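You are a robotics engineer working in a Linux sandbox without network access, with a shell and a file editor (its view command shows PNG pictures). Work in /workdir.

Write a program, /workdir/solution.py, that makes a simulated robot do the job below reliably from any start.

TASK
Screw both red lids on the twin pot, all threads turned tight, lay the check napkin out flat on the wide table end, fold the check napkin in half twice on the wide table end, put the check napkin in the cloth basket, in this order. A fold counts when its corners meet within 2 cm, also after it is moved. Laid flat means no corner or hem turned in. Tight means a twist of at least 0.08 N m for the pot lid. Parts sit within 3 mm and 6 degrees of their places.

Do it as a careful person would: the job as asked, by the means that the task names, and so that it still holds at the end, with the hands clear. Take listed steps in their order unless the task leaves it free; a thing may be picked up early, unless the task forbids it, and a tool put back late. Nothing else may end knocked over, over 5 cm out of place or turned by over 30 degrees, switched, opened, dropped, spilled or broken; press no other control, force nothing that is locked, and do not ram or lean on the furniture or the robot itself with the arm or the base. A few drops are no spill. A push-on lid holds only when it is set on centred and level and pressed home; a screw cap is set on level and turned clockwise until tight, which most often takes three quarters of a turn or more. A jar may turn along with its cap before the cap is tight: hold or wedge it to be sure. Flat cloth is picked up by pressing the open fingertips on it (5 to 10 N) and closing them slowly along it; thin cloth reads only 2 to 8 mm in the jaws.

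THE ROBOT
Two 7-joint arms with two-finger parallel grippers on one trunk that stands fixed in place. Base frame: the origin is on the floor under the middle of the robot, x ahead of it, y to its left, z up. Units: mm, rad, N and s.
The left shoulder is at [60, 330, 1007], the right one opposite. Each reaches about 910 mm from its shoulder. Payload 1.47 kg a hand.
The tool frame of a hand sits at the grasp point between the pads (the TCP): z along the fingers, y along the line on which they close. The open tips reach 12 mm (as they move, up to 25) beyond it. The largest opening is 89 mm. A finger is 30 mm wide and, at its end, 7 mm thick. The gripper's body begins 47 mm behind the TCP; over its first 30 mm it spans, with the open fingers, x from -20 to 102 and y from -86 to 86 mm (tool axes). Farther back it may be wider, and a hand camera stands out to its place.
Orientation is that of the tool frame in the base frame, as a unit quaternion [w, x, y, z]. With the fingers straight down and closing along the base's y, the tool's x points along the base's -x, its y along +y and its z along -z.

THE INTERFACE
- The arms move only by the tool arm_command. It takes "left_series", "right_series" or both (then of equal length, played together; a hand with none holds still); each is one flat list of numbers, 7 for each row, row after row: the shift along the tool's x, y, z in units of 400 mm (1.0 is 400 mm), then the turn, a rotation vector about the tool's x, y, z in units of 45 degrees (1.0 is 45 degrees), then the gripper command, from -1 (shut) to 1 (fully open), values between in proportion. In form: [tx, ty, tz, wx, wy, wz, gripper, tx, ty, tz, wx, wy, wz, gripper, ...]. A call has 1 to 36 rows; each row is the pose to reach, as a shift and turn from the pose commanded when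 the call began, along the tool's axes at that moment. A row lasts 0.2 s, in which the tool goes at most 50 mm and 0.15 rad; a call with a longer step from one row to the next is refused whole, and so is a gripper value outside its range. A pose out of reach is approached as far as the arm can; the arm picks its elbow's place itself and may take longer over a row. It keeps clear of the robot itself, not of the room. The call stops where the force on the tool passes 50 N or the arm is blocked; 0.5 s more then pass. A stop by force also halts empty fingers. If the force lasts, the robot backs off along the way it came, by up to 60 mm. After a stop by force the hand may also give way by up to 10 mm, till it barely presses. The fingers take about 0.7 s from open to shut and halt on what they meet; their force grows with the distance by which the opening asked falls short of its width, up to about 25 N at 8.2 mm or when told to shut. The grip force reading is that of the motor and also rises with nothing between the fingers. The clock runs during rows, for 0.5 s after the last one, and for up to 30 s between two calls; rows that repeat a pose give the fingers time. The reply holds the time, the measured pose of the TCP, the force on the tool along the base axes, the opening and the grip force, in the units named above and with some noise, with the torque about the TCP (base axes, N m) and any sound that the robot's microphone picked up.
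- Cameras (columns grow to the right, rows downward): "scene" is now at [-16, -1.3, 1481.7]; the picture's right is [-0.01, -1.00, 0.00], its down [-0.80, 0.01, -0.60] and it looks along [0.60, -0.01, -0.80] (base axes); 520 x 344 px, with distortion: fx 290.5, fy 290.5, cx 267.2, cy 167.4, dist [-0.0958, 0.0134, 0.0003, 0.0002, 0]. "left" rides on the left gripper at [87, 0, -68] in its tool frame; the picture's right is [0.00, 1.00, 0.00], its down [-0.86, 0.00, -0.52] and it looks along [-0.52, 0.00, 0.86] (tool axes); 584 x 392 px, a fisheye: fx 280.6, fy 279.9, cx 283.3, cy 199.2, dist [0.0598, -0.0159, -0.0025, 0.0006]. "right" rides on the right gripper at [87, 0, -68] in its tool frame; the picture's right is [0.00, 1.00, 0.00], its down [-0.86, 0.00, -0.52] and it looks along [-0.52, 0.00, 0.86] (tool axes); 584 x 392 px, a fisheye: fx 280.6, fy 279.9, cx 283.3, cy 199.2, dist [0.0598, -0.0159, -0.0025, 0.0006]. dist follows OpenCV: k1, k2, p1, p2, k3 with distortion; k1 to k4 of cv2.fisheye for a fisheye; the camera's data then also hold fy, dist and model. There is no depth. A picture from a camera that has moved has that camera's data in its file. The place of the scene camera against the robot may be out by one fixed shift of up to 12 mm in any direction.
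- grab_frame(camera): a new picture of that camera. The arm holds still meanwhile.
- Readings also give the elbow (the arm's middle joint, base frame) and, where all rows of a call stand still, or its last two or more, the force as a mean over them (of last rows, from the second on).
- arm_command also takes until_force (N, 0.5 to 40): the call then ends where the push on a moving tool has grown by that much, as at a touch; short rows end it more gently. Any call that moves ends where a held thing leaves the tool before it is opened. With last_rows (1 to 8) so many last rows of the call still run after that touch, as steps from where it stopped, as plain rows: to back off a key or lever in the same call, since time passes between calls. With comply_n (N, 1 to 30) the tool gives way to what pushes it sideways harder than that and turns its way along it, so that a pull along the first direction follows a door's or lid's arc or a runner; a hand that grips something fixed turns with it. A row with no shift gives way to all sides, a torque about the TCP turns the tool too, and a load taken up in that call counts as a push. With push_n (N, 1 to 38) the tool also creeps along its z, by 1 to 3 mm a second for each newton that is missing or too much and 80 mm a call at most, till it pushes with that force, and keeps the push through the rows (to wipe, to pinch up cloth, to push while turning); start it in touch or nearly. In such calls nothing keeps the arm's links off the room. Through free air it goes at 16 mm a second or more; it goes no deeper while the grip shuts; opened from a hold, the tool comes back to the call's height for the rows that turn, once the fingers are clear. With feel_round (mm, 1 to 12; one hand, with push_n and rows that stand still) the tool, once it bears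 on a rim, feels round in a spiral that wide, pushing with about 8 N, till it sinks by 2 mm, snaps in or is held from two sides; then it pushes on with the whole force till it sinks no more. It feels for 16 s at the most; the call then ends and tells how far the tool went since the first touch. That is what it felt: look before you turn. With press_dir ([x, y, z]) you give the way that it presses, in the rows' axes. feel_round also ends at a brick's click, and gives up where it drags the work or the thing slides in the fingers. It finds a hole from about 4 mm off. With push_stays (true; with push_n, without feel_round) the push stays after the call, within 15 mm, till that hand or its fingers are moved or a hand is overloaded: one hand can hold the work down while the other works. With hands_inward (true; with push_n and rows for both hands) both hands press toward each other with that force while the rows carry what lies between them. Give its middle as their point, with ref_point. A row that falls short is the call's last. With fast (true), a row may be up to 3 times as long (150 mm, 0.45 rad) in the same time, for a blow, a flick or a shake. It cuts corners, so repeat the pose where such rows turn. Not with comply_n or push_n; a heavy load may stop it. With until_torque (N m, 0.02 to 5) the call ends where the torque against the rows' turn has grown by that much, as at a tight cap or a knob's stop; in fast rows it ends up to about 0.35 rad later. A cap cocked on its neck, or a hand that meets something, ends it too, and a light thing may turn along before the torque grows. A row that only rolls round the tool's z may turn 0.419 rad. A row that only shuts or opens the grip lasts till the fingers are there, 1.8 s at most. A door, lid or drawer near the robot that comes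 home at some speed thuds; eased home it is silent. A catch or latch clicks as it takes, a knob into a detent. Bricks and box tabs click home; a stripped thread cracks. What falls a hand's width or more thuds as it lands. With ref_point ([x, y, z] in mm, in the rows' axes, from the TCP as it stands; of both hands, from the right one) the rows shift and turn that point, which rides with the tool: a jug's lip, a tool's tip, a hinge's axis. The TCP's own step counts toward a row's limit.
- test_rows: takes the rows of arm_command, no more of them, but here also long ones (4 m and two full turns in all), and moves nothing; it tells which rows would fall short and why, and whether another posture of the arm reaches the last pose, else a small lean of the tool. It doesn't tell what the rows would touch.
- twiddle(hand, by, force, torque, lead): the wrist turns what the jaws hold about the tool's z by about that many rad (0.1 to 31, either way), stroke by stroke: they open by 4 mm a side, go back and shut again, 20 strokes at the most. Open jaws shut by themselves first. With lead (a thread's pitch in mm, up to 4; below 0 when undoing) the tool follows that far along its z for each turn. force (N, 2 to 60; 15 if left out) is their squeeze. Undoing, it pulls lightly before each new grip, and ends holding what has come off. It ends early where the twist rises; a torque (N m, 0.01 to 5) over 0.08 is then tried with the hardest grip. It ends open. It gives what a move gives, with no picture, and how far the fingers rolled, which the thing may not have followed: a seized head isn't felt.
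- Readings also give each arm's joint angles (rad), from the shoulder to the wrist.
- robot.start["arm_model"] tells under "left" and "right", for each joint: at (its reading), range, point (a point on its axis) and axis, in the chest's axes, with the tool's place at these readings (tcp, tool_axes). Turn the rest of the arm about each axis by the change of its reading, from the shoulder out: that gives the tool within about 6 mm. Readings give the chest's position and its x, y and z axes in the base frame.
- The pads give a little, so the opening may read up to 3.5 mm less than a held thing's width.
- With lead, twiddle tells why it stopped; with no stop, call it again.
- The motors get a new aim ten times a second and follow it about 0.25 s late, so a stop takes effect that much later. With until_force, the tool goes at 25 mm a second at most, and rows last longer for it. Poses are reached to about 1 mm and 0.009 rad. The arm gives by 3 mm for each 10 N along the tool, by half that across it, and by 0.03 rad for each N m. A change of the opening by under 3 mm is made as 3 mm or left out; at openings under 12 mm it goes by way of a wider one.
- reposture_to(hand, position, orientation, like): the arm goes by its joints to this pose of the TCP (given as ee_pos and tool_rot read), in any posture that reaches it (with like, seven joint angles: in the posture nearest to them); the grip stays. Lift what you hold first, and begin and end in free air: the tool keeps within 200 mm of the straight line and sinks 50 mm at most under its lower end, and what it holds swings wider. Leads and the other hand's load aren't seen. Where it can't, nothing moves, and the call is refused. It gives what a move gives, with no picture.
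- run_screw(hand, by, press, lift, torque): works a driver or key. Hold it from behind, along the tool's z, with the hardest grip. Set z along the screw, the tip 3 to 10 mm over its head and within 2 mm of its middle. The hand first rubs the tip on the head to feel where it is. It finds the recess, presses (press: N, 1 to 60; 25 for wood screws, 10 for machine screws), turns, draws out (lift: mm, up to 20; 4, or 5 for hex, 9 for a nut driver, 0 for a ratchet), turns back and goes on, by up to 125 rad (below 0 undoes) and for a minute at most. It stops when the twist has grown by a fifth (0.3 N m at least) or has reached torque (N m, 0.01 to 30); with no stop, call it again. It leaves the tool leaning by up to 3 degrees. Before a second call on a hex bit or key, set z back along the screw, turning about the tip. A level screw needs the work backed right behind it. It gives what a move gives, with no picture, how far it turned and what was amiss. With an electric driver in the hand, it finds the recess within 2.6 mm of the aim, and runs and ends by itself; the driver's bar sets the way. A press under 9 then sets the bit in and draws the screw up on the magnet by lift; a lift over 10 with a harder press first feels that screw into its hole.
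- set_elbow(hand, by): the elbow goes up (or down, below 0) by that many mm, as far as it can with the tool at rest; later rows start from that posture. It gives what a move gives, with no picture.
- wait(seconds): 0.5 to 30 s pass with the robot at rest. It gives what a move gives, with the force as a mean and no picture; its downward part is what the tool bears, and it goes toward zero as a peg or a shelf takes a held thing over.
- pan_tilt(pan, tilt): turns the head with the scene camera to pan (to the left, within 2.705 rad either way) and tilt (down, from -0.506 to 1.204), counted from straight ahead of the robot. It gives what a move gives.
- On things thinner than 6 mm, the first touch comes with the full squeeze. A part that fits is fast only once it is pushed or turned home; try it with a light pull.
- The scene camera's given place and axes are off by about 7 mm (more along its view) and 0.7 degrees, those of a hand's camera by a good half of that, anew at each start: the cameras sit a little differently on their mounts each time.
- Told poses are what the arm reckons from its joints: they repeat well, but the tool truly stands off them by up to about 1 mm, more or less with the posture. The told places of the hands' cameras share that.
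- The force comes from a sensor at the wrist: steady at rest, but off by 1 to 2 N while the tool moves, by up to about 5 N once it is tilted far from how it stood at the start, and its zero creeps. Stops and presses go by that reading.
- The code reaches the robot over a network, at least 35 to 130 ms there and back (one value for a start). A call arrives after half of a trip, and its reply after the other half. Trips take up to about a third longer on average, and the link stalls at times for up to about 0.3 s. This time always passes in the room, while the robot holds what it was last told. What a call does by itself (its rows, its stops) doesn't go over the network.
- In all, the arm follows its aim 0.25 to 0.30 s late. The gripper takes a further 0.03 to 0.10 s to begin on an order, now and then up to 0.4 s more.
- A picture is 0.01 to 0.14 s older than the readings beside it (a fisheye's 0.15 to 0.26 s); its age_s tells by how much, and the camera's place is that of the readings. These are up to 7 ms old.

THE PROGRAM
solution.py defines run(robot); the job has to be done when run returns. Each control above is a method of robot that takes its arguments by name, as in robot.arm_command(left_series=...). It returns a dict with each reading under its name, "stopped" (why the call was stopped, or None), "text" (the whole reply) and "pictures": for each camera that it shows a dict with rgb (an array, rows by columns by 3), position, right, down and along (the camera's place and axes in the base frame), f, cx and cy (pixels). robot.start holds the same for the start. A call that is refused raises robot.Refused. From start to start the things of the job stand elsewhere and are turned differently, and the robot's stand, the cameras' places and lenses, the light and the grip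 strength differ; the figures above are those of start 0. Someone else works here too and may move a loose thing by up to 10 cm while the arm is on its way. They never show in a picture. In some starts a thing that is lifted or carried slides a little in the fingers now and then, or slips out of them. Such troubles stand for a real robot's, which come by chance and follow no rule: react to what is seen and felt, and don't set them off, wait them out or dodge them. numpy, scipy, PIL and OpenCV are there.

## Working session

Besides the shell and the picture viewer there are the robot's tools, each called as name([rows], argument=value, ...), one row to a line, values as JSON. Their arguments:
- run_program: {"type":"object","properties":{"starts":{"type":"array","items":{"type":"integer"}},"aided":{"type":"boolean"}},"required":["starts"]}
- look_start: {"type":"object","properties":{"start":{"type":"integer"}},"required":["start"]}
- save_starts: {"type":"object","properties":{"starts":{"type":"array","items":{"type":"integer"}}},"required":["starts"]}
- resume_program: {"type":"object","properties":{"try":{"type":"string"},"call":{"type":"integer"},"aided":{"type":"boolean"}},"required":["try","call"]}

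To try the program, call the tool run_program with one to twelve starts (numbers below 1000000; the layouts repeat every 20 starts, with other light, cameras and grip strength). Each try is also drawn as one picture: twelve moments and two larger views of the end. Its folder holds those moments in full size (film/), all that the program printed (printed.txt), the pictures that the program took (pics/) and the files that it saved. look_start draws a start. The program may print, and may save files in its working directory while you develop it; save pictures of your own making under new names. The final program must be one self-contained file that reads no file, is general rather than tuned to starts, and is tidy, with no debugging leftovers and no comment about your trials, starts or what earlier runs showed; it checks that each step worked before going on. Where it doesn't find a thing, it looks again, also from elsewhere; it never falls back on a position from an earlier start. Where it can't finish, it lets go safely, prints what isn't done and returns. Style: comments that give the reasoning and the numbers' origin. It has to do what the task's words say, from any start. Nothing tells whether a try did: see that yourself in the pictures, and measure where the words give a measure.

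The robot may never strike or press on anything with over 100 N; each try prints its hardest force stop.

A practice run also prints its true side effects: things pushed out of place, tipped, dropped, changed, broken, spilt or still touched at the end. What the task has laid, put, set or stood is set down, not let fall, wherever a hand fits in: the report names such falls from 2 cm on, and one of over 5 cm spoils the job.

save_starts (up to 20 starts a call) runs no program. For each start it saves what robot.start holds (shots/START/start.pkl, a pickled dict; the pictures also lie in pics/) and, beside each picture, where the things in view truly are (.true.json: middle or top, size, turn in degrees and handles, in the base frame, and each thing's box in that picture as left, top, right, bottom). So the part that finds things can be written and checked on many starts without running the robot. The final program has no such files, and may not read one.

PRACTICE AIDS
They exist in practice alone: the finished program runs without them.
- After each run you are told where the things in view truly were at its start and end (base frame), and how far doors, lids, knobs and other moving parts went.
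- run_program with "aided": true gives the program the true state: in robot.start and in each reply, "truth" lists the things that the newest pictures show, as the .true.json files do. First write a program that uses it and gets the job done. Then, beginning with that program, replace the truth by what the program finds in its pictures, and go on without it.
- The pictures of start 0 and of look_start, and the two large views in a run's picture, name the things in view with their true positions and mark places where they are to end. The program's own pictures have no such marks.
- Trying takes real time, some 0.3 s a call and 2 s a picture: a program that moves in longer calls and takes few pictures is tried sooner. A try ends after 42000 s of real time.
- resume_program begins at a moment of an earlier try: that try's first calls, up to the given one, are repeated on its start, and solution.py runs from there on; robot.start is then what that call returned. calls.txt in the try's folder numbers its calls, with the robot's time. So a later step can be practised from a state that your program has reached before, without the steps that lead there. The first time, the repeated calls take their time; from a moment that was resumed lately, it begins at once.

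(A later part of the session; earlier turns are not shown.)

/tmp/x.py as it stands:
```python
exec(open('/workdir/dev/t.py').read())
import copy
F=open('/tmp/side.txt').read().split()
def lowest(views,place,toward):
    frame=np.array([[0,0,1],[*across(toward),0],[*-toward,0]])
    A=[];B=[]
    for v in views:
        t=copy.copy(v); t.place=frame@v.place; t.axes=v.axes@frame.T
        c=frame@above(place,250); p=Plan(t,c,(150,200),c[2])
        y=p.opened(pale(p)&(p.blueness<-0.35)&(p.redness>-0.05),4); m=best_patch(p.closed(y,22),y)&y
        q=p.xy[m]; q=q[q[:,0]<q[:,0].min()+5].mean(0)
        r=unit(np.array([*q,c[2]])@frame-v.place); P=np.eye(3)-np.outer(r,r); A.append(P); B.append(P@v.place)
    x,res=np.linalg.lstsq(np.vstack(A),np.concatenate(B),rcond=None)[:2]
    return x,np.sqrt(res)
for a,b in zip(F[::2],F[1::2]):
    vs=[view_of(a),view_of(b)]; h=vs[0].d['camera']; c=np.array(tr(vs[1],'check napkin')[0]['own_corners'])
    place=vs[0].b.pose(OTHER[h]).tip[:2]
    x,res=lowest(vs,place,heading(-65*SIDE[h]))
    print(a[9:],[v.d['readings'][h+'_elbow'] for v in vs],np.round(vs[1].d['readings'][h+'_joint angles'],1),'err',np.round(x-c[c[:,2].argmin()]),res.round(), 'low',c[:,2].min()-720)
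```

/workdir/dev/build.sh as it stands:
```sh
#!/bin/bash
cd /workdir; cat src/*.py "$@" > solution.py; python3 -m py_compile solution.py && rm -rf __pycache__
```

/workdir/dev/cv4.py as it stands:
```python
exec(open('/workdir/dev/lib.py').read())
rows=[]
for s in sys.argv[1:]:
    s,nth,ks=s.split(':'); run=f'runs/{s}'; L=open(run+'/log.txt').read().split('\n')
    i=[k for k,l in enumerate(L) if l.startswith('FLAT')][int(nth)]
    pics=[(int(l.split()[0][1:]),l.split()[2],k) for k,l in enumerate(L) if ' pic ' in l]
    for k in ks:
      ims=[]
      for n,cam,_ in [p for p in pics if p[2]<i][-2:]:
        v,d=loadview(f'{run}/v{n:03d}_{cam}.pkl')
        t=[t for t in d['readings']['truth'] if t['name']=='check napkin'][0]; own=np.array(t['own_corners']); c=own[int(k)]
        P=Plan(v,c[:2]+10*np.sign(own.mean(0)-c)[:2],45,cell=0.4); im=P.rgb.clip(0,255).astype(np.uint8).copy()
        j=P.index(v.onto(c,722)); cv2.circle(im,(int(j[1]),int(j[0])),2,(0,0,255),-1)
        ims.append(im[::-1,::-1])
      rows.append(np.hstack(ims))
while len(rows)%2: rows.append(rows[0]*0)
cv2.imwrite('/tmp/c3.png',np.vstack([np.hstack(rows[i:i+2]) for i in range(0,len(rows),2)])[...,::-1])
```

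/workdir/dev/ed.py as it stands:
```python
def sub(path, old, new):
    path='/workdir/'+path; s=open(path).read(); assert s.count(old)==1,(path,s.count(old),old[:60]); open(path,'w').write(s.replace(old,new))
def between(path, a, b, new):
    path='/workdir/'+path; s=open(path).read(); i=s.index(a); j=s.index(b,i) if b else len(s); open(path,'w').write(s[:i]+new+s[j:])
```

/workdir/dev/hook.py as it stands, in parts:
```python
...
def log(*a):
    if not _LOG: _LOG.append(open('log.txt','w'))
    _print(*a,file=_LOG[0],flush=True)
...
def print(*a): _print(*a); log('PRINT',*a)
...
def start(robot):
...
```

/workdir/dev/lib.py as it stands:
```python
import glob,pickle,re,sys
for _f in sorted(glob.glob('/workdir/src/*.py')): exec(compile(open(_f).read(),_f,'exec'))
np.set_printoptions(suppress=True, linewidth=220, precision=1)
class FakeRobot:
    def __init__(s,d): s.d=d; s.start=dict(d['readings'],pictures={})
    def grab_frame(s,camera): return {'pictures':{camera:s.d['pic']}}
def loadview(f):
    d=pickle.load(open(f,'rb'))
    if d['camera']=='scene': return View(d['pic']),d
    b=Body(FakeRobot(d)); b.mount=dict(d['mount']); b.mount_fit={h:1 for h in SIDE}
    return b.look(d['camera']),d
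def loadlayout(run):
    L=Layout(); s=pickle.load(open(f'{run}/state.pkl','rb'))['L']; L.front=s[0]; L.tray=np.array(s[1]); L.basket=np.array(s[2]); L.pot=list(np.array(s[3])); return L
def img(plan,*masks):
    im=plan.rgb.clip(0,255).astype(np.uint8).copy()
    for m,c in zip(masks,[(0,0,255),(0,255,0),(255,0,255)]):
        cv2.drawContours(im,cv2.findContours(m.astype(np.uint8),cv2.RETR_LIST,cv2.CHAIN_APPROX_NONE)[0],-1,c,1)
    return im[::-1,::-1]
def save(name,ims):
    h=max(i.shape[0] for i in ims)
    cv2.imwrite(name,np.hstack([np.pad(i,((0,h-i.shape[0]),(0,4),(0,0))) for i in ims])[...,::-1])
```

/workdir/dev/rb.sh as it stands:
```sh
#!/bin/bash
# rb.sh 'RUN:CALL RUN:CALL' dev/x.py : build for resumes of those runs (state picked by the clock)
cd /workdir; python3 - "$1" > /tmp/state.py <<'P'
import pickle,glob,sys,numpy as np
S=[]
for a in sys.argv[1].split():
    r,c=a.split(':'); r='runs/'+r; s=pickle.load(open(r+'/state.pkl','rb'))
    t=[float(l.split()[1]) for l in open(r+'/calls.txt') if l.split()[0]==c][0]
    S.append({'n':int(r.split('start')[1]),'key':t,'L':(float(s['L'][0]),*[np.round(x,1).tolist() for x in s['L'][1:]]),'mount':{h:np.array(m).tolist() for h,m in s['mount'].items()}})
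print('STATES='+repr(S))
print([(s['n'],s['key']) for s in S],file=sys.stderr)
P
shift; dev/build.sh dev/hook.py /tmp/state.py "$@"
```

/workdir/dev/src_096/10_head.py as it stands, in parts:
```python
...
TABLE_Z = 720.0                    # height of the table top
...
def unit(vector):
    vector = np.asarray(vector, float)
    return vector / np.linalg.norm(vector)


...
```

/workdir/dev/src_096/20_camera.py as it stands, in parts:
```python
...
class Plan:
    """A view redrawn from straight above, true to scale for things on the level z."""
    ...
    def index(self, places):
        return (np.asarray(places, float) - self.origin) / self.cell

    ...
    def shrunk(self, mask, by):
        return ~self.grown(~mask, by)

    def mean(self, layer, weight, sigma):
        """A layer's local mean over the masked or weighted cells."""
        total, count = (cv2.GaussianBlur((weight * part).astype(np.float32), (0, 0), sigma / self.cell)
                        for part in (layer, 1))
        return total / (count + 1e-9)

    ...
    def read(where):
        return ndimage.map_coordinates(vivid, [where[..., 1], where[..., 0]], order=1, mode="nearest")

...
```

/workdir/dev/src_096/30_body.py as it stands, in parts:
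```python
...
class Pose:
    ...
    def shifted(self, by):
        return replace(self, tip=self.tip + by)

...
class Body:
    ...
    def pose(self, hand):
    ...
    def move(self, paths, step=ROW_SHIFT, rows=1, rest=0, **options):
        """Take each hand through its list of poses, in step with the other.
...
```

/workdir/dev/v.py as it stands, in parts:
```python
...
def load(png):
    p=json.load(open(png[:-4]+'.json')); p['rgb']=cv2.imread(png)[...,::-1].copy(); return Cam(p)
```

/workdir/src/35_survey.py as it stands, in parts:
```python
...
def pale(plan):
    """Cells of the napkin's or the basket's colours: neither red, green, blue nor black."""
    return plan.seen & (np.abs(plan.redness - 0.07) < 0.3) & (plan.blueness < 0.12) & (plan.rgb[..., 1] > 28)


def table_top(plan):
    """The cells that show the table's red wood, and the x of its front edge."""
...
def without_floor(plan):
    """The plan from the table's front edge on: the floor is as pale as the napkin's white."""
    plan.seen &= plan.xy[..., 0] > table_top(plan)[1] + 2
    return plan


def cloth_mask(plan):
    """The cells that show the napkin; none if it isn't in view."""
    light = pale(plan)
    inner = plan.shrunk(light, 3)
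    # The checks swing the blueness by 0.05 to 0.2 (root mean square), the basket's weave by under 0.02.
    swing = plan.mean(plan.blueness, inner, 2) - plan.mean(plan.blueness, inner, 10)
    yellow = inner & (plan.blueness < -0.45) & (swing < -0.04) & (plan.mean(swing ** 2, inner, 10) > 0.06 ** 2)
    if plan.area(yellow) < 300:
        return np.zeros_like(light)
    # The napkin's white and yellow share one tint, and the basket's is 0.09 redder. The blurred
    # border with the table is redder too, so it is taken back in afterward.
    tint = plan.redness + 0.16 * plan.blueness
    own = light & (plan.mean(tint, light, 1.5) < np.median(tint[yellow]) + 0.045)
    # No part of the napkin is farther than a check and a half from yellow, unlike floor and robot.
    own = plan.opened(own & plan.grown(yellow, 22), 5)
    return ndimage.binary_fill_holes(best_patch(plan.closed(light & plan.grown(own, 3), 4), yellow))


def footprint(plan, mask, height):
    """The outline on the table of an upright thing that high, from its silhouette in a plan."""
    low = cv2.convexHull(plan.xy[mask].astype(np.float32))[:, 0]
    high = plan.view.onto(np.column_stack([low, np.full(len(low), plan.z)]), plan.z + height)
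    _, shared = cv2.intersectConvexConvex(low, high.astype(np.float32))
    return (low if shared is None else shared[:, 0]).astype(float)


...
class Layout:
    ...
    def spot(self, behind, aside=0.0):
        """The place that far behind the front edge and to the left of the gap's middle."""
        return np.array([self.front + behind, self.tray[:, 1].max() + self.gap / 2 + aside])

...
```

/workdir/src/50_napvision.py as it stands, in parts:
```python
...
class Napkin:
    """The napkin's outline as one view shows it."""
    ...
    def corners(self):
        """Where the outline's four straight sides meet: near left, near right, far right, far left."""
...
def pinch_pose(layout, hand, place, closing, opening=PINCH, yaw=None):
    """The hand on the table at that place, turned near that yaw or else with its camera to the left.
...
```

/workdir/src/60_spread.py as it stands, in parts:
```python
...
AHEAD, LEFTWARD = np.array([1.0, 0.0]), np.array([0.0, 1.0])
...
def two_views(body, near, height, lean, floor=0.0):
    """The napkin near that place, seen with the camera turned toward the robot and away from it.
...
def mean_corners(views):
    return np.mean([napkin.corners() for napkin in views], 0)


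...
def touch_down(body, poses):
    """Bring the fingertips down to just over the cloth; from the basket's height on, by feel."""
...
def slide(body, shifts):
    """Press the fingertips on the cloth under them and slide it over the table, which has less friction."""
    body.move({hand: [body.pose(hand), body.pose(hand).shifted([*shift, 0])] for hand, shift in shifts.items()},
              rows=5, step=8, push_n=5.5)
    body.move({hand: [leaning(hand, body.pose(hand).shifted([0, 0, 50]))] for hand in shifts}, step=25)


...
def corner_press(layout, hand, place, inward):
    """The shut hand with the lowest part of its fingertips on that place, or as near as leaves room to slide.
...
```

resume_program(try="098_start175", call=61, aided=true)

```text
start 175: the program ran to its end; ended at 197 s after 13 calls; force stops 0; side effects: none; picture: runs/104_start175/film.png
truly, at the start (base frame, mm): twin pot middle [638.0, -286.0, 759.0], turned -85.0 degrees; pot lid middle [529.0, -250.0, 731.0], turned -85.0 degrees; pot lid middle [537.0, -340.0, 731.0], turned -85.0 degrees; check napkin middle [631.0, 20.0, 739.0], its own corners [[568.0, 74.0, 724.0], [610.0, -60.0, 731.0], [583.0, -91.0, 738.0], [675.0, 94.0, 721.0]], 30% lying open; wide table end top [615.0, 0.0, 720.0], turned 90.0 degrees; cloth basket top [571.0, 359.0, 724.0], turned -87.0 degrees; pot tray middle [583.0, -291.0, 726.0], turned -85.0 degrees; cloth basket middle [571.0, 359.0, 737.0], turned -87.0 degrees
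truly, at the end (base frame, mm): twin pot middle [638.0, -286.0, 759.0], turned -85.0 degrees; pot lid middle [529.0, -250.0, 731.0], turned -85.0 degrees; pot lid middle [537.0, -340.0, 731.0], turned -85.0 degrees; check napkin middle [586.0, 47.0, 721.0], its own corners [[454.0, 260.0, 721.0], [442.0, -146.0, 727.0], [717.0, -166.0, 721.0], [722.0, 247.0, 721.0]], 97% lying open; wide table end top [615.0, 0.0, 720.0], turned 90.0 degrees; cloth basket top [568.0, 396.0, 724.0], turned -89.0 degrees; cloth basket middle [568.0, 396.0, 737.0], turned -89.0 degrees
```

```bash
cd /workdir; for r in runs/10[2-4]_*; do echo $r; grep -E "^(VARIANT|FLAT)" $r/log.txt; done; python3 dev/cv4.py 102_start177:0:3 102_start177:1:3 103_start182:0:3 103_start182:1:3 104_start175:0:3 104_start175:1:3
```

```text
runs/102_start177
VARIANT X0
FLAT blunt [11, 10, 9, 25] over [9, 11, 9, 24] shear 14.9 c0:in1z1 c1:in2z7 c2:in-0z1 c3:in6z1 off[-5. -0.] tskew 24
FLAT blunt [11, 12, 9, 15] over [9, 12, 8, 15] shear 14.5 c0:in0z1 c1:in1z7 c2:in-1z1 c3:in1z1 off[-5.  0.] tskew 16
runs/103_start182
VARIANT X0
FLAT blunt [12, 12, 11, 25] over [12, 11, 9, 22] shear 11.9 c0:in5z1 c1:in0z7 c2:in0z1 c3:in5z1 off[-2. -2.] tskew 17
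FLAT blunt [14, 18, 9, 16] over [11, 11, 12, 15] shear -17.1 c0:in-1z1 c1:in-81z7 c2:in-15z1 c3:in-15z3 off[ -1. -29.] tskew 8
runs/104_start175
VARIANT X0
FLAT blunt [9, 14, 12, 26] over [8, 12, 9, 25] shear 12.5 c0:in1z1 c1:in-0z7 c2:in-4z1 c3:in15z1 off[-2.  2.] tskew 31
FLAT blunt [9, 14, 11, 16] over [9, 11, 9, 15] shear 12.5 c0:in1z1 c1:in1z7 c2:in-3z1 c3:in3z1 off[-2.  1.] tskew 18
```

View /tmp/c3.png

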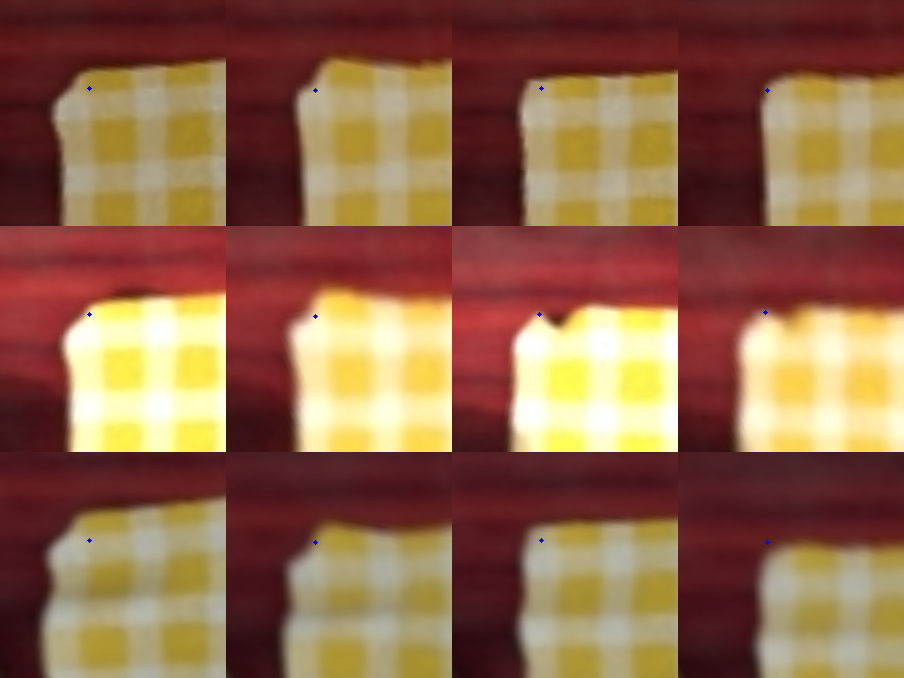

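```bash
cd /workdir && cat > /tmp/a.py <<'E'
exec(open('/workdir/dev/lib.py').read())
ims=[]
for f in sorted(glob.glob('runs/103_start182/v*.pkl'))[-2:]:
    v,d=loadview(f); L=loadlayout('runs/098_start182')
    P=without_floor(Plan(v,L.spot(160),(220,330),TABLE_Z+2)); n=Napkin(P); print(n.corners().round(), table_top(P)[1])
    ims.append(img(P,n.mask,P.seen))
save('/tmp/c3.png',ims)
E
python3 /tmp/a.py; sed -E 's/ j=\[[^]]*\]//g; s/ tz[-0-9.]+//g' runs/103_start182/log.txt | sed -n 8,13p | cut -c1-300;  sed -E 's/ j=\[[^]]*\]//g; s/ tz[-0-9.]+//g' runs/102_start177/log.txt | sed -n 8,13p | cut -c1-300; sed -E 's/ j=\[[^]]*\]//g; s/ tz[-0-9.]+//g' runs/104_start175/log.txt | sed -n 8,13p | cut -c1-300
```

```text
[[321. 286.]
 [386. 123.]
 [626. -37.]
 [635. 274.]] 334.0
[[ 356.  285.]
 [ 348. -134.]
 [ 621. -142.]
 [ 631.  273.]] 328.0
#5 t=186.3 L[621,264,49] y135 l[0,0] e0.8 op0.0 F[-0.2,0.0,0.2] R[377,-111,42] y135 l[0,0] e2.3 op0.0 F[-0.1,0.2,-0.4]     | [[351,271,721],[349,-131,727],[622,-144,721],[620,263,721]] top731 o0.99
#6 t=188.5 L[620.4,264.1,10.3] y135 l[0,0] e0.4 op0.0 F[0.0,0.1,0.3] R[376.9,-109.9,4.7] y135 l[0,0] e0.7 op0.0 F[0.0,0.1,-0.5]  {'until_force': 8}   | [[351,271,721],[349,-131,727],[622,-144,721],[620,263,721]] top731 o0.99
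#7 t=190.2 L[604.5,260.9,3.0] y135 l[0,0] e0.3 op0.0 F[-0.1,-0.2,0.3] R[377.0,-109.9,5.0] y135 l[0,0] e0.3 op0.0 F[-0.1,0.0,-0.3]     | [[350,271,721],[349,-131,727],[622,-144,721],[616,260,721]] top728 o0.99
#8 t=192.8 L[620.8,265.7,0.0] y135 l[0,0] e3.5 op0.0 F[-1.7,-0.7,6.0] R[375.0,-112.4,0.8] y135 l[0,0] e5.1 op0.0 F[0.6,1.4,4.6]  {'push_n': 5.5}   | [[360,281,721],[348,-133,729],[624,-139,721],[634,264,721]] top729 o1.0
#9 t=193.8 L[620,267,47] y135 l[0,0] e3.1 op0.0 F[0.2,-0.2,0.4] R[373,-114,48] y135 l[0,0] e3.5 op0.0 F[0.1,0.2,-0.3]     | [[360,281,721],[349,-131,727],[623,-139,721],[632,266,723]] top728 o1.0
#10 t=196.8 L[546,63,318] y180 l[0,0] e1.9 op88.8 F[0.1,0.2,0.2] R[349,-440,240] y180 l[0,0] e1.3 op88.8 F[0.0,0.2,-0.5]     | [[360,281,721],[349,-131,727],[623,-139,721],[632,266,723]] top728 o1.0
#5 t=150.4 L[720,227,48] y135 l[0,0] e1.8 op0.0 F[-0.2,0.0,-0.1] R[472,-142,44] y135 l[0,0] e1.6 op0.0 F[0.2,-0.2,0.4]     | [[448,239,721],[443,-161,727],[718,-180,721],[715,228,721]] top730 o0.98
#6 t=152.7 L[720.5,226.8,10.5] y135 l[0,0] e0.6 op0.0 F[0.1,0.0,0.1] R[470.7,-140.6,5.3] y135 l[0,0] e0.4 op0.0 F[0.2,-0.3,0.2]  {'until_force': 8}   | [[448,239,721],[443,-161,727],[718,-180,721],[715,228,721]] top730 o0.98
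#7 t=154.6 L[704.9,223.4,2.6] y135 l[0,0] e0.6 op0.0 F[-0.3,0.1,0.1] R[470.7,-140.7,5.5] y135 l[0,0] e0.2 op0.0 F[0.1,-0.3,0.2]     | [[448,239,721],[443,-161,727],[718,-180,721],[704,229,721]] top736 o0.96
#8 t=157.2 L[720.5,228.7,0.4] y135 l[0,0] e2.4 op0.0 F[-1.7,-0.6,5.2] R[468.8,-143.6,1.3] y135 l[0,0] e5.0 op0.0 F[0.9,0.3,6.3]  {'push_n': 5.5}   | [[448,239,721],[442,-164,730],[718,-181,721],[720,235,720]] top730 o0.97
#9 t=158.3 L[719,230,46] y135 l[0,0] e4.9 op0.0 F[-0.4,0.2,-0.2] R[466,-145,48] y135 l[0,0] e4.5 op0.0 F[0.1,-0.4,0.0]     | [[448,239,721],[441,-164,727],[717,-182,721],[718,232,721]] top727 o0.97
#10 t=161.7 R[604,4,308] y180 l[7,4] e1.1 op88.8 F[0.1,-0.2,0.1] L[351,439,241] y180 l[0,0] e1.8 op88.8 F[-0.2,0.1,-0.1]     | [[448,239,721],[441,-164,727],[717,-182,721],[718,232,721]] top727 o0.97
#5 t=179.4 L[722,246,50] y135 l[0,0] e1.8 op0.0 F[0.1,0.0,0.0] R[469,-124,43] y135 l[0,0] e2.0 op0.0 F[0.0,0.0,0.0]     | [[454,260,721],[443,-144,727],[719,-165,721],[713,240,721]] top733 o0.96
#6 t=181.8 L[720.7,243.8,10.8] y135 l[0,0] e0.9 op0.0 F[0.1,0.1,0.3] R[469.4,-124.9,6.1] y135 l[0,0] e1.1 op0.0 F[-0.6,0.1,0.0]  {'until_force': 8}   | [[454,260,721],[443,-144,727],[719,-165,721],[713,240,721]] top733 o0.96
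#7 t=183.9 L[705.9,242.3,3.4] y135 l[0,0] e0.7 op0.0 F[0.1,0.2,0.4] R[470.1,-123.9,5.9] y135 l[0,0] e1.2 op0.0 F[-0.1,0.3,-0.1]     | [[454,260,721],[443,-144,727],[719,-165,721],[706,243,720]] top735 o0.96
#8 t=186.6 L[721.8,247.5,0.2] y135 l[0,0] e3.4 op0.0 F[-1.2,-0.5,5.8] R[467.5,-126.7,0.7] y135 l[0,0] e5.6 op0.0 F[0.9,1.4,5.1]  {'push_n': 5.5}   | [[454,260,721],[442,-146,729],[719,-165,721],[722,248,720]] top729 o0.97
#9 t=187.6 L[721,248,47] y135 l[0,0] e3.6 op0.0 F[0.0,0.1,0.2] R[466,-128,48] y135 l[0,0] e3.8 op0.0 F[-0.2,0.3,0.1]     | [[454,260,721],[442,-146,727],[717,-166,721],[722,247,721]] top727 o0.97
#10 t=191.1 R[608,14,308] y180 l[7,4] e1.4 op88.8 F[-0.2,0.0,0.2] L[351,440,241] y180 l[0,0] e1.3 op88.8 F[0.4,-0.1,0.2]     | [[454,260,721],[442,-146,727],[717,-166,721],[722,247,721]] top727 o0.97
```

View /tmp/c3.png

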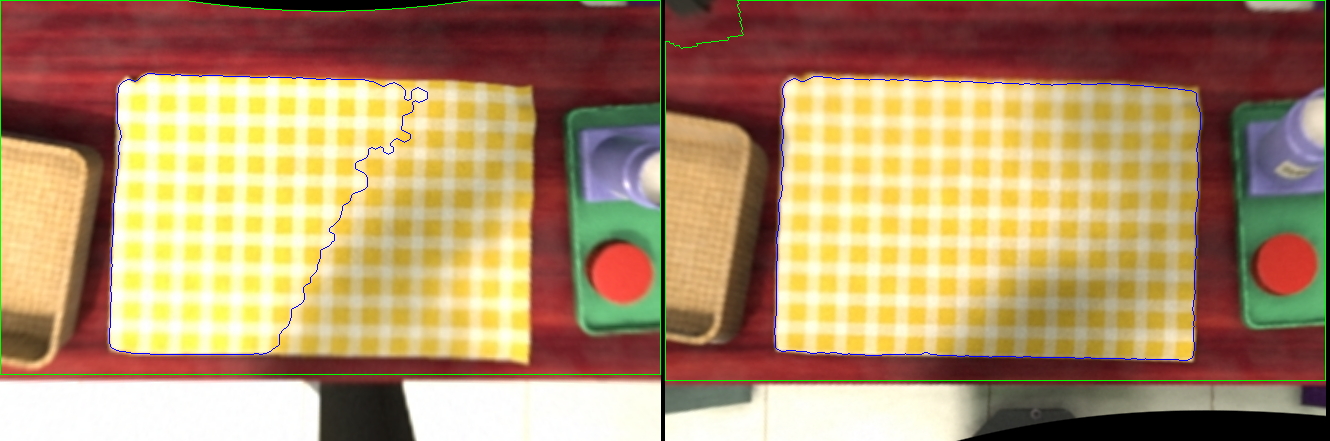

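```bash
cd /workdir && cat > /tmp/a.py <<'E'
exec(open('/workdir/dev/lib.py').read())
for f in sorted(glob.glob('runs/103_start182/v*.pkl')):
    v,d=loadview(f); L=loadlayout('runs/098_start182')
    plan=without_floor(Plan(v,L.spot(160),(220,330),TABLE_Z+2))
    light = pale(plan); inner = plan.shrunk(light, 3)
    swing = plan.mean(plan.blueness, inner, 2) - plan.mean(plan.blueness, inner, 10)
    yellow = inner & (plan.blueness < -0.45) & (swing < -0.04) & (plan.mean(swing ** 2, inner, 10) > 0.06 ** 2)
    tint = plan.redness + 0.16 * plan.blueness
    print(f,yellow.sum(), v.rgb.reshape(-1,3).max(0))
    for lo,hi in ((0,180),(180,220),(220,240),(240,248),(248,252),(252,256)):
        m=yellow&(plan.rgb[...,0]>=lo)&(plan.rgb[...,0]<hi)
        if m.sum(): print('  ',lo,m.sum(),(np.percentile(tint[m],[10,50,90])*100).round(1))
E
python3 /tmp/a.py; nproc; ls runs/09[0-8]*/v*.pkl | wc -l
```

```text
runs/103_start182/v002_left.pkl 39238 [255 255 255]
   0 503 [0.1 2.6 4.3]
   180 12171 [0.3 2.5 4.1]
   220 3513 [1.1 3.4 5.2]
   240 1649 [1.4 3.9 5.5]
   248 6032 [-9.3 -3.9  3.3]
   252 15370 [-10.3  -5.9   1.2]
runs/103_start182/v004_left.pkl 38751 [255 255 255]
   0 3830 [0.  1.9 4.1]
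   180 10314 [0.5 2.6 4.6]
   220 3141 [1.4 3.8 5.6]
   240 1617 [1.7 3.8 5.9]
   248 6202 [-2.4  0.5  3.6]
   252 13647 [-3.5 -0.4  2.7]
runs/103_start182/v011_left.pkl 40020 [255 255 255]
   0 53 [2.1 4.2 5.1]
   180 9535 [0.3 2.4 4. ]
   220 3950 [0.7 3.  4.7]
   240 1404 [0.9 3.4 5.2]
   248 5748 [-12.   -6.4   2.6]
   252 19330 [-14.4  -8.8  -1.2]
runs/103_start182/v013_left.pkl 39496 [255 255 255]
   0 4253 [0.  2.  4.1]
   180 10819 [0.4 2.6 4.6]
   220 3294 [1.4 3.9 5.8]
   240 2058 [1.6 3.8 5.9]
   248 6714 [-0.1  2.4  4.8]
   252 12358 [-1.5  1.3  4.2]
2
3323
```

```bash
cd /workdir && cp -r src dev/src_098 && python3 - <<'E'
exec(open('/workdir/dev/ed.py').read())
sub('src/35_survey.py','''    # The napkin's white and yellow share one tint, and the basket's is 0.09 redder. The blurred
    # border with the table is redder too, so it is taken back in afterward.
    tint = plan.redness + 0.16 * plan.blueness
    own = light & (plan.mean(tint, light, 1.5) < np.median(tint[yellow]) + 0.045)
''','''    # The napkin's white and yellow share one tint, and the basket's is 0.09 redder. Overexposed cells
    # have lost red and don't tell that tint. The blurred border with the table is taken back in afterward.
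    tint, unclipped = plan.redness + 0.16 * plan.blueness, yellow & (plan.rgb[..., 0] < 244)
    own = light & (plan.mean(tint, light, 1.5) < np.median(tint[unclipped if unclipped.sum() > 50 else yellow]) + 0.045)
''')
E
cat > /tmp/reg.py <<'E'
exec(open('/workdir/dev/lib.py').read())
new=cloth_mask; s=open('dev/src_098/35_survey.py').read(); exec(s[s.index('def cloth_mask'):s.index('def footprint')]); old=cloth_mask
import collections; clip=collections.Counter(); ims=[]
for f in sorted(glob.glob('runs/09[0-8]*/v*.pkl')+glob.glob('runs/103*/v*.pkl')):
    d=pickle.load(open(f,'rb'))
    if d['camera']=='scene' or (d['pic']['rgb'][...,0]>247).mean()<0.02: continue
    t=[t for t in d['readings'].get('truth') or [] if t['name']=='check napkin']
    if not t or t[0]['top_z']>790: continue
    v,d=loadview(f)
    try: P=without_floor(Plan(v,t[0]['centre'],(200,280),TABLE_Z+2))
    except Setback: continue
    a,b=old(P),new(P); share=(P.rgb[...,0][b]>244).mean() if b.any() else 0
    if share>0.2: clip[f.split('/')[1]]+=1
    if (a^b).sum()>150: print(f,a.sum(),b.sum(),round(share,2)); ims.append(img(P,a,b)[::2,::2])
print(clip)
if ims: save('/tmp/c3.png',ims[:6])
E
time python3 /tmp/reg.py
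```

```text
runs/090_start92/v192_left.pkl 31043 31499 0.52
runs/093_start110/v076_right.pkl 57941 58370 0.74
runs/093_start110/v079_right.pkl 57468 58241 0.43
runs/094_start123/v050_right.pkl 112092 112534 0.39
runs/094_start123/v200_right.pkl 58465 58678 0.34
runs/094_start127/v101_left.pkl 32726 33195 0.54
runs/094_start136/v151_left.pkl 113593 113361 0.55
runs/095_start148/v093_right.pkl 58667 58947 0.38
runs/096_start160/v172_left.pkl 29641 30429 0.95
runs/096_start160/v186_left.pkl 31162 54274 0.45
runs/096_start164/v147_left.pkl 58466 59266 0.53
runs/096_start165/v268_left.pkl 31611 31774 0.47
runs/098_start182/v064_right.pkl 113574 113955 0.29
runs/098_start182/v066_left.pkl 113081 113423 0.47
runs/098_start182/v077_left.pkl 111470 113929 0.59
runs/098_start182/v086_left.pkl 112761 113643 0.57
runs/098_start182/v100_left.pkl 57746 58240 0.46
runs/098_start182/v103_left.pkl 57760 58138 0.53
runs/103_start182/v002_left.pkl 112461 113779 0.58
runs/103_start182/v004_left.pkl 112028 112992 0.55
runs/103_start182/v011_left.pkl 64265 116244 0.66
runs/103_start182/v013_left.pkl 114698 115054 0.53
Counter({'098_start182': 12, '094_start123': 9, '094_start127': 5, '094_start136': 5, '096_start160': 4, '096_start169': 4, '103_start182': 4, '090_start92': 3, '093_start113': 3, '094_start139': 3, '093_start110': 2, '095_start146': 2, '096_start164': 2, '096_start165': 2, '096_start166': 2, '090_start86': 1, '090_start89': 1, '090_start91': 1, '093_start102': 1, '093_start103': 1, '093_start108': 1, '095_start140': 1, '095_start148': 1, '096_start162': 1, '096_start168': 1, '097_start166': 1, '098_start172': 1, '098_start179': 1})
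real	0m31.271s
user	0m22.420s
sys	0m2.271s
```

```bash
cd /workdir && cat > /tmp/a.py <<'E'
exec(open('/workdir/dev/lib.py').read())
new=cloth_mask; s=open('dev/src_098/35_survey.py').read(); exec(s[s.index('def cloth_mask'):s.index('def footprint')]); old=cloth_mask
ims=[]
for f in ['runs/096_start160/v172_left.pkl','runs/096_start160/v186_left.pkl','runs/094_start127/v101_left.pkl']:
    v,d=loadview(f); t=[t for t in d['readings'].get('truth') or [] if t['name']=='check napkin']
    plan=P=without_floor(Plan(v,t[0]['centre'],(170,220),TABLE_Z+2))
    light = pale(plan); inner = plan.shrunk(light, 3)
    swing = plan.mean(plan.blueness, inner, 2) - plan.mean(plan.blueness, inner, 10)
    yellow = inner & (plan.blueness < -0.45) & (swing < -0.04) & (plan.mean(swing ** 2, inner, 10) > 0.06 ** 2)
    tint = plan.redness + 0.16 * plan.blueness
    print(f)
    for lo,hi in ((0,180),(180,220),(220,240),(240,248),(248,252),(252,256)):
        m=yellow&(plan.rgb[...,0]>=lo)&(plan.rgb[...,0]<hi)
        if m.sum(): print('  ',lo,m.sum(),(np.percentile(tint[m],[10,50,90])*100).round(1))
    ims.append(img(P,old(P),new(P),yellow))
save('/tmp/c3.png',ims)
E
python3 /tmp/a.py
```

```text
runs/096_start160/v172_left.pkl
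   220 33 [2.6 4.3 5.7]
   240 327 [-1.5  0.9  3.2]
   248 3069 [-3.6 -1.3  0.8]
   252 6764 [-5.4 -2.9 -0.2]
runs/096_start160/v186_left.pkl
   0 3164 [13.7 16.9 18.8]
   180 614 [-1.3  1.4  7.8]
   220 1337 [-1.   1.   3.5]
   240 1009 [-0.6  1.1  3.1]
   248 2965 [-2.1 -0.5  1.5]
   252 4825 [-3.9 -2.   0.8]
runs/094_start127/v101_left.pkl
   0 247 [2.  3.  4.2]
   180 3000 [-2.6  0.1  2.4]
   220 1790 [-1.7  0.8  2.7]
   240 939 [-1.8  0.8  2.8]
   248 1964 [-6.6 -2.2  0.9]
   252 3278 [-8.4 -4.  -0.2]
```

View /tmp/c3.png

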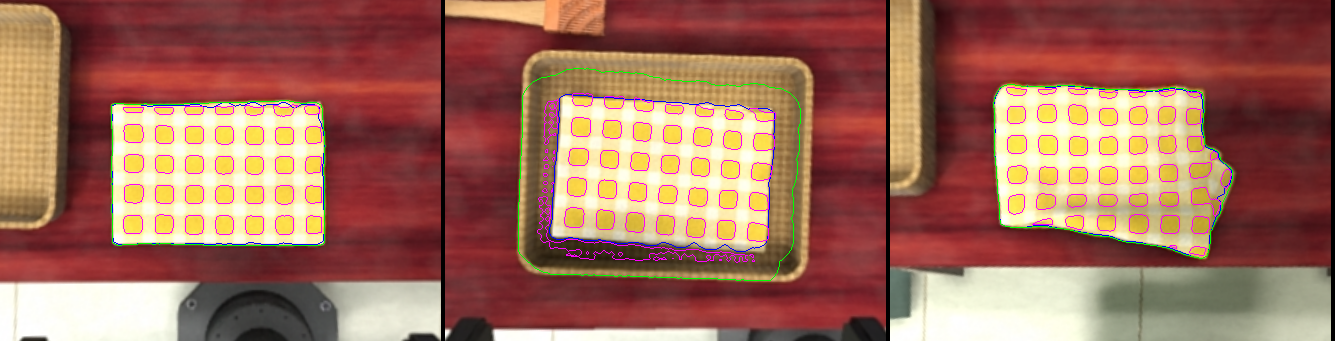

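```bash
cd /workdir && python3 - <<'E'
exec(open('/workdir/dev/ed.py').read())
between('src/35_survey.py',"    # The napkin's white and yellow share one tint","    # No part of the napkin is farther",'''    # The napkin's white and yellow share one tint, and the basket's is 0.09 redder. Bright cells tell it
    # best, unless they are overexposed. The blurred border with the table is taken back in afterward.
    tint, red = plan.redness + 0.16 * plan.blueness, plan.rgb[..., 0]
    telling = yellow & (red > 0.7 * np.median(red[yellow])) & (red < 244)
    own = light & (plan.mean(tint, light, 1.5) < np.median(tint[telling if telling.sum() > 50 else yellow]) + 0.045)
''')
E
sed -n '/^def cloth_mask/,/^def footprint/p' src/35_survey.py; sed -i 's/ or (d\[.pic.\]\[.rgb.\]\[...,0\]>247).mean()<0.02//; s/>150: print/>900: print/' /tmp/reg.py; time python3 /tmp/reg.py | cut -c1-200
```

```text
def cloth_mask(plan):
    """The cells that show the napkin; none if it isn't in view."""
    light = pale(plan)
    inner = plan.shrunk(light, 3)
    # The checks swing the blueness by 0.05 to 0.2 (root mean square), the basket's weave by under 0.02.
    swing = plan.mean(plan.blueness, inner, 2) - plan.mean(plan.blueness, inner, 10)
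    yellow = inner & (plan.blueness < -0.45) & (swing < -0.04) & (plan.mean(swing ** 2, inner, 10) > 0.06 ** 2)
    if plan.area(yellow) < 300:
        return np.zeros_like(light)
    # The napkin's white and yellow share one tint, and the basket's is 0.09 redder. Bright cells tell it
    # best, unless they are overexposed. The blurred border with the table is taken back in afterward.
    tint, red = plan.redness + 0.16 * plan.blueness, plan.rgb[..., 0]
    telling = yellow & (red > 0.7 * np.median(red[yellow])) & (red < 244)
    own = light & (plan.mean(tint, light, 1.5) < np.median(tint[telling if telling.sum() > 50 else yellow]) + 0.045)
    # No part of the napkin is farther than a check and a half from yellow, unlike floor and robot.
    own = plan.opened(own & plan.grown(yellow, 22), 5)
    return ndimage.binary_fill_holes(best_patch(plan.closed(light & plan.grown(own, 3), 4), yellow))


def footprint(plan, mask, height):
runs/093_start103/v150_left.pkl 26135 29851 0.05
runs/098_start182/v077_left.pkl 111470 113973 0.59
runs/098_start182/v086_left.pkl 112761 113739 0.57
runs/103_start182/v002_left.pkl 112461 113779 0.58
runs/103_start182/v004_left.pkl 112028 113075 0.55
runs/103_start182/v011_left.pkl 64265 116241 0.66
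Counter({'098_start182': 12, '094_start123': 9, '094_start127': 5, '094_start136': 5, '096_start160': 4, '096_start164': 4, '096_start169': 4, '103_start182': 4, '090_start92': 3, '093_start113': 3, '
real	2m34.046s
user	2m28.606s
sys	0m7.770s
```

```bash
cd /workdir && sed -i "s#for f in \[.*\]:#for f in ['runs/093_start103/v150_left.pkl','runs/096_start160/v186_left.pkl']:#" /tmp/a.py && python3 /tmp/a.py
```

```text
runs/093_start103/v150_left.pkl
   0 4333 [-9.9 -5.8  1. ]
   180 2271 [-2.2 -0.2  1.6]
   220 1464 [-0.2  1.1  1.8]
   240 48 [1.2 1.5 1.9]
runs/096_start160/v186_left.pkl
   0 3164 [13.7 16.9 18.8]
   180 614 [-1.3  1.4  7.8]
   220 1337 [-1.   1.   3.5]
   240 1009 [-0.6  1.1  3.1]
   248 2965 [-2.1 -0.5  1.5]
   252 4825 [-3.9 -2.   0.8]
```

View /tmp/c3.png

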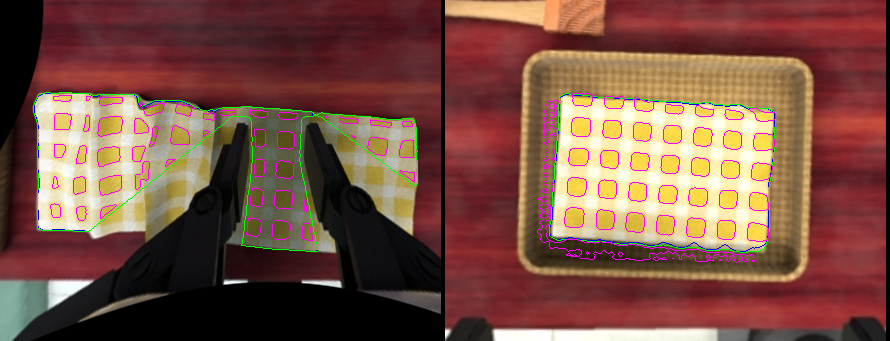

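```bash
cd /workdir && cat > dev/q21.py <<'E'
import os
def variant(names):
    n=int(open('/tmp/variant').read()) if os.path.exists('/tmp/variant') else 0
    open('/tmp/variant','w').write(str(n+1)); log('VARIANT',names[n%len(names)]); return names[n%len(names)]
def run(robot):
    b,L=start(robot); v=variant(['a','b','c'])
    c=mean_corners(two_views(b,L.spot(160),410,0))
    i3,i1=unit(np.sign(c.mean(0)-c[3])),unit(np.sign(c.mean(0)-c[1]))
    R=corner_press(L,'right',c[1]+32*i1,i1)
    off,closing={'a':((1,-6),i3),'b':((-1,-9),AHEAD),'c':((2,-8),LEFTWARD)}[v]
    P=pinch_pose(L,'left',c[3]+off,closing,0,180); log('CORNER',c[3])
    way=np.array([-1.2,0])
    touch_down(b,{'left':P.shifted([0,0,5]),'right':R})
    r=b.pose('right')
    b.move({'left':[P.shifted([*d*way,h]) for d,h in ((9,7.5),(13,3))],'right':[r,r]},rows=3)
    slide(b,{'left':-9*way-6*i3,'right':-6*i1})
    two_views(b,L.spot(160),410,0)
E
rm -f /tmp/variant; dev/rb.sh '098_start177:54 098_start182:68 098_start175:61' dev/q21.py
```

```text
[(177, 131.0), (182, 169.7), (175, 160.2)]
```

resume_program(try="098_start182", call=68, aided=true)

```text
start 182: the program ran to its end; ended at 203 s after 13 calls; force stops 0; side effects: none; picture: runs/105_start182/film.png
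truly, at the start (base frame, mm): twin pot middle [538.0, -239.0, 759.0], turned -95.0 degrees; pot lid middle [438.0, -185.0, 731.0], turned -95.0 degrees; pot lid middle [429.0, -274.0, 731.0], turned -95.0 degrees; check napkin middle [531.0, 70.0, 739.0], its own corners [[468.0, 124.0, 724.0], [510.0, -10.0, 731.0], [483.0, -41.0, 738.0], [575.0, 144.0, 721.0]], 30% lying open; wide table end top [515.0, 50.0, 720.0], turned 90.0 degrees; cloth basket top [478.0, 393.0, 724.0], turned -101.0 degrees; cloth basket middle [478.0, 393.0, 737.0], turned -101.0 degrees; pastry brush middle [645.0, 590.0, 726.0], turned -94.0 degrees; pot tray middle [483.0, -234.0, 726.0], turned -95.0 degrees
truly, at the end (base frame, mm): twin pot middle [551.0, -257.0, 759.0], turned -86.0 degrees; pot lid middle [443.0, -218.0, 731.0], turned -86.0 degrees; pot lid middle [449.0, -309.0, 731.0], turned -86.0 degrees; check napkin middle [489.0, 66.0, 721.0], its own corners [[351.0, 272.0, 721.0], [348.0, -132.0, 727.0], [622.0, -144.0, 721.0], [626.0, 269.0, 721.0]], 99% lying open; wide table end top [515.0, 50.0, 720.0], turned 90.0 degrees; cloth basket top [484.0, 431.0, 724.0], turned -100.0 degrees; dish cloth middle [431.0, -551.0, 723.0], its own corners [[494.0, -607.0, 721.0], [495.0, -600.0, 723.0], [492.0, -600.0, 724.0], [489.0, -605.0, 725.0]], 27% lying open; pot tray middle [496.0, -260.0, 726.0], turned -86.0 degrees; food container middle [610.0, -540.0, 746.0], turned 94.0 degrees
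```

resume_program(try="098_start182", call=68, aided=true)

```text
start 182: the program ran to its end; ended at 207 s after 13 calls; force stops 0; side effects: none; picture: runs/106_start182/film.png
truly, at the start (base frame, mm): twin pot middle [538.0, -239.0, 759.0], turned -95.0 degrees; pot lid middle [438.0, -185.0, 731.0], turned -95.0 degrees; pot lid middle [429.0, -274.0, 731.0], turned -95.0 degrees; check napkin middle [531.0, 70.0, 739.0], its own corners [[468.0, 124.0, 724.0], [510.0, -10.0, 731.0], [483.0, -41.0, 738.0], [575.0, 144.0, 721.0]], 30% lying open; wide table end top [515.0, 50.0, 720.0], turned 90.0 degrees; cloth basket top [478.0, 393.0, 724.0], turned -101.0 degrees; cloth basket middle [478.0, 393.0, 737.0], turned -101.0 degrees; pastry brush middle [645.0, 590.0, 726.0], turned -94.0 degrees; pot tray middle [483.0, -234.0, 726.0], turned -95.0 degrees
truly, at the end (base frame, mm): twin pot middle [551.0, -257.0, 759.0], turned -86.0 degrees; pot lid middle [443.0, -218.0, 731.0], turned -86.0 degrees; pot lid middle [449.0, -309.0, 731.0], turned -86.0 degrees; check napkin middle [490.0, 67.0, 721.0], its own corners [[356.0, 277.0, 721.0], [347.0, -132.0, 727.0], [622.0, -143.0, 721.0], [627.0, 270.0, 721.0]], 99% lying open; wide table end top [515.0, 50.0, 720.0], turned 90.0 degrees; cloth basket top [484.0, 431.0, 724.0], turned -100.0 degrees; dish cloth middle [431.0, -551.0, 723.0], its own corners [[494.0, -607.0, 721.0], [495.0, -600.0, 723.0], [492.0, -600.0, 724.0], [489.0, -605.0, 725.0]], 27% lying open; pot tray middle [496.0, -260.0, 726.0], turned -86.0 degrees; food container middle [610.0, -540.0, 746.0], turned 94.0 degrees
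```

resume_program(try="098_start182", call=68, aided=true)

```text
start 182: the program ran to its end; ended at 203 s after 13 calls; force stops 0; side effects: none; picture: runs/107_start182/film.png
truly, at the start (base frame, mm): twin pot middle [538.0, -239.0, 759.0], turned -95.0 degrees; pot lid middle [438.0, -185.0, 731.0], turned -95.0 degrees; pot lid middle [429.0, -274.0, 731.0], turned -95.0 degrees; check napkin middle [531.0, 70.0, 739.0], its own corners [[468.0, 124.0, 724.0], [510.0, -10.0, 731.0], [483.0, -41.0, 738.0], [575.0, 144.0, 721.0]], 30% lying open; wide table end top [515.0, 50.0, 720.0], turned 90.0 degrees; cloth basket top [478.0, 393.0, 724.0], turned -101.0 degrees; cloth basket middle [478.0, 393.0, 737.0], turned -101.0 degrees; pastry brush middle [645.0, 590.0, 726.0], turned -94.0 degrees; pot tray middle [483.0, -234.0, 726.0], turned -95.0 degrees
truly, at the end (base frame, mm): twin pot middle [551.0, -257.0, 759.0], turned -86.0 degrees; pot lid middle [443.0, -218.0, 731.0], turned -86.0 degrees; pot lid middle [449.0, -309.0, 731.0], turned -86.0 degrees; check napkin middle [493.0, 68.0, 721.0], its own corners [[363.0, 281.0, 721.0], [348.0, -131.0, 727.0], [622.0, -143.0, 721.0], [638.0, 269.0, 721.0]], 100% lying open; wide table end top [515.0, 50.0, 720.0], turned 90.0 degrees; cloth basket top [484.0, 431.0, 724.0], turned -100.0 degrees; dish cloth middle [431.0, -551.0, 723.0], its own corners [[494.0, -607.0, 721.0], [495.0, -600.0, 723.0], [492.0, -600.0, 724.0], [489.0, -605.0, 725.0]], 27% lying open; pot tray middle [496.0, -260.0, 726.0], turned -86.0 degrees; food container middle [610.0, -540.0, 746.0], turned 94.0 degrees
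```

```bash
cd /workdir; for r in runs/10[5-7]_*; do echo $r; grep -E "^(VARIANT|FLAT|CORNER|#[678] )" $r/log.txt | sed -E 's/ j=\[[^]]*\]//g; s/ tz[-0-9.]+//g; s/R\[[^|]*//' | cut -c1-200; done; python3 dev/cv4.py 105_start182:0:3 105_start182:1:3 106_start182:1:3 107_start182:1:3
```

```text
runs/105_start182
VARIANT a
FLAT blunt [12, 9, 12, 24] over [12, 11, 11, 22] shear 11.7 c0:in6z1 c1:in2z7 c2:in2z1 c3:in6z1 off[-2. -1.] tskew 17
CORNER [625.7 269.2]
#6 t=188.3 L[625.8,263.9,10.1] y135 l[0,0] e1.1 op0.0 F[0.0,0.1,0.4] | [[351,271,721],[349,-131,727],[622,-144,721],[620,263,721]] top731 o0.99
#7 t=190.1 L[611.3,263.5,2.6] y135 l[0,0] e0.6 op0.0 F[0.1,0.0,0.3] | [[351,271,721],[349,-131,727],[622,-144,721],[611,267,720]] top733 o0.99
#8 t=192.7 L[626.7,266.9,-0.3] y135 l[0,0] e3.0 op0.0 F[-1.5,-0.8,6.4] | [[351,272,721],[349,-132,730],[622,-144,721],[627,271,720]] top730 o1.0
FLAT blunt [12, 9, 11, 16] over [14, 9, 9, 11] shear 11.4 c0:in5z1 c1:in-2z7 c2:in2z1 c3:in2z1 off[-0.  1.] tskew 9
runs/106_start182
VARIANT b
FLAT blunt [11, 12, 12, 25] over [9, 11, 9, 22] shear 11.6 c0:in6z1 c1:in1z7 c2:in1z1 c3:in6z1 off[-2. -1.] tskew 17
CORNER [625.7 269.3]
#6 t=191.7 L[624.2,260.2,9.1] y270 l[0,0] e1.3 op0.0 F[0.0,-0.1,0.5] | [[351,271,721],[349,-131,727],[622,-144,721],[620,263,720]] top729 o0.99
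#7 t=193.5 L[609.2,260.2,3.3] y270 l[0,0] e0.3 op0.0 F[0.1,-0.1,0.4] | [[351,271,721],[349,-131,727],[622,-144,721],[611,267,721]] top734 o0.99
#8 t=196.1 L[626.1,263.4,-0.1] y270 l[0,0] e4.0 op0.0 F[-1.3,-0.4,5.8] | [[356,278,721],[348,-132,729],[622,-143,721],[629,272,720]] top729 o1.0
FLAT blunt [14, 9, 9, 16] over [11, 11, 11, 11] shear 7.5 c0:in7z1 c1:in-0z7 c2:in-0z1 c3:in3z1 off[-1.  2.] tskew 7
runs/107_start182
VARIANT c
FLAT blunt [15, 9, 11, 25] over [12, 11, 9, 24] shear 11.5 c0:in6z1 c1:in2z7 c2:in2z1 c3:in6z1 off[-2. -1.] tskew 17
CORNER [625.9 269.3]
#6 t=189.2 L[627.0,262.3,9.8] y180 l[0,0] e1.5 op0.0 F[-0.1,0.0,0.3] | [[351,271,721],[349,-131,727],[622,-144,721],[620,263,721]] top731 o0.99
#7 t=191.0 L[612.5,260.5,3.5] y180 l[0,0] e0.9 op0.0 F[-0.1,-0.1,0.3] | [[351,271,721],[349,-131,727],[622,-144,721],[624,268,721]] top728 o0.99
#8 t=193.6 L[628.0,263.7,-0.2] y180 l[0,0] e3.9 op0.0 F[-1.3,-0.8,5.0] | [[364,281,721],[349,-132,730],[622,-143,721],[640,272,720]] top730 o1.0
FLAT blunt [12, 9, 11, 16] over [9, 11, 9, 9] shear 4.4 c0:in6z1 c1:in-0z7 c2:in1z1 c3:in3z1 off[1. 1.] tskew 3
```

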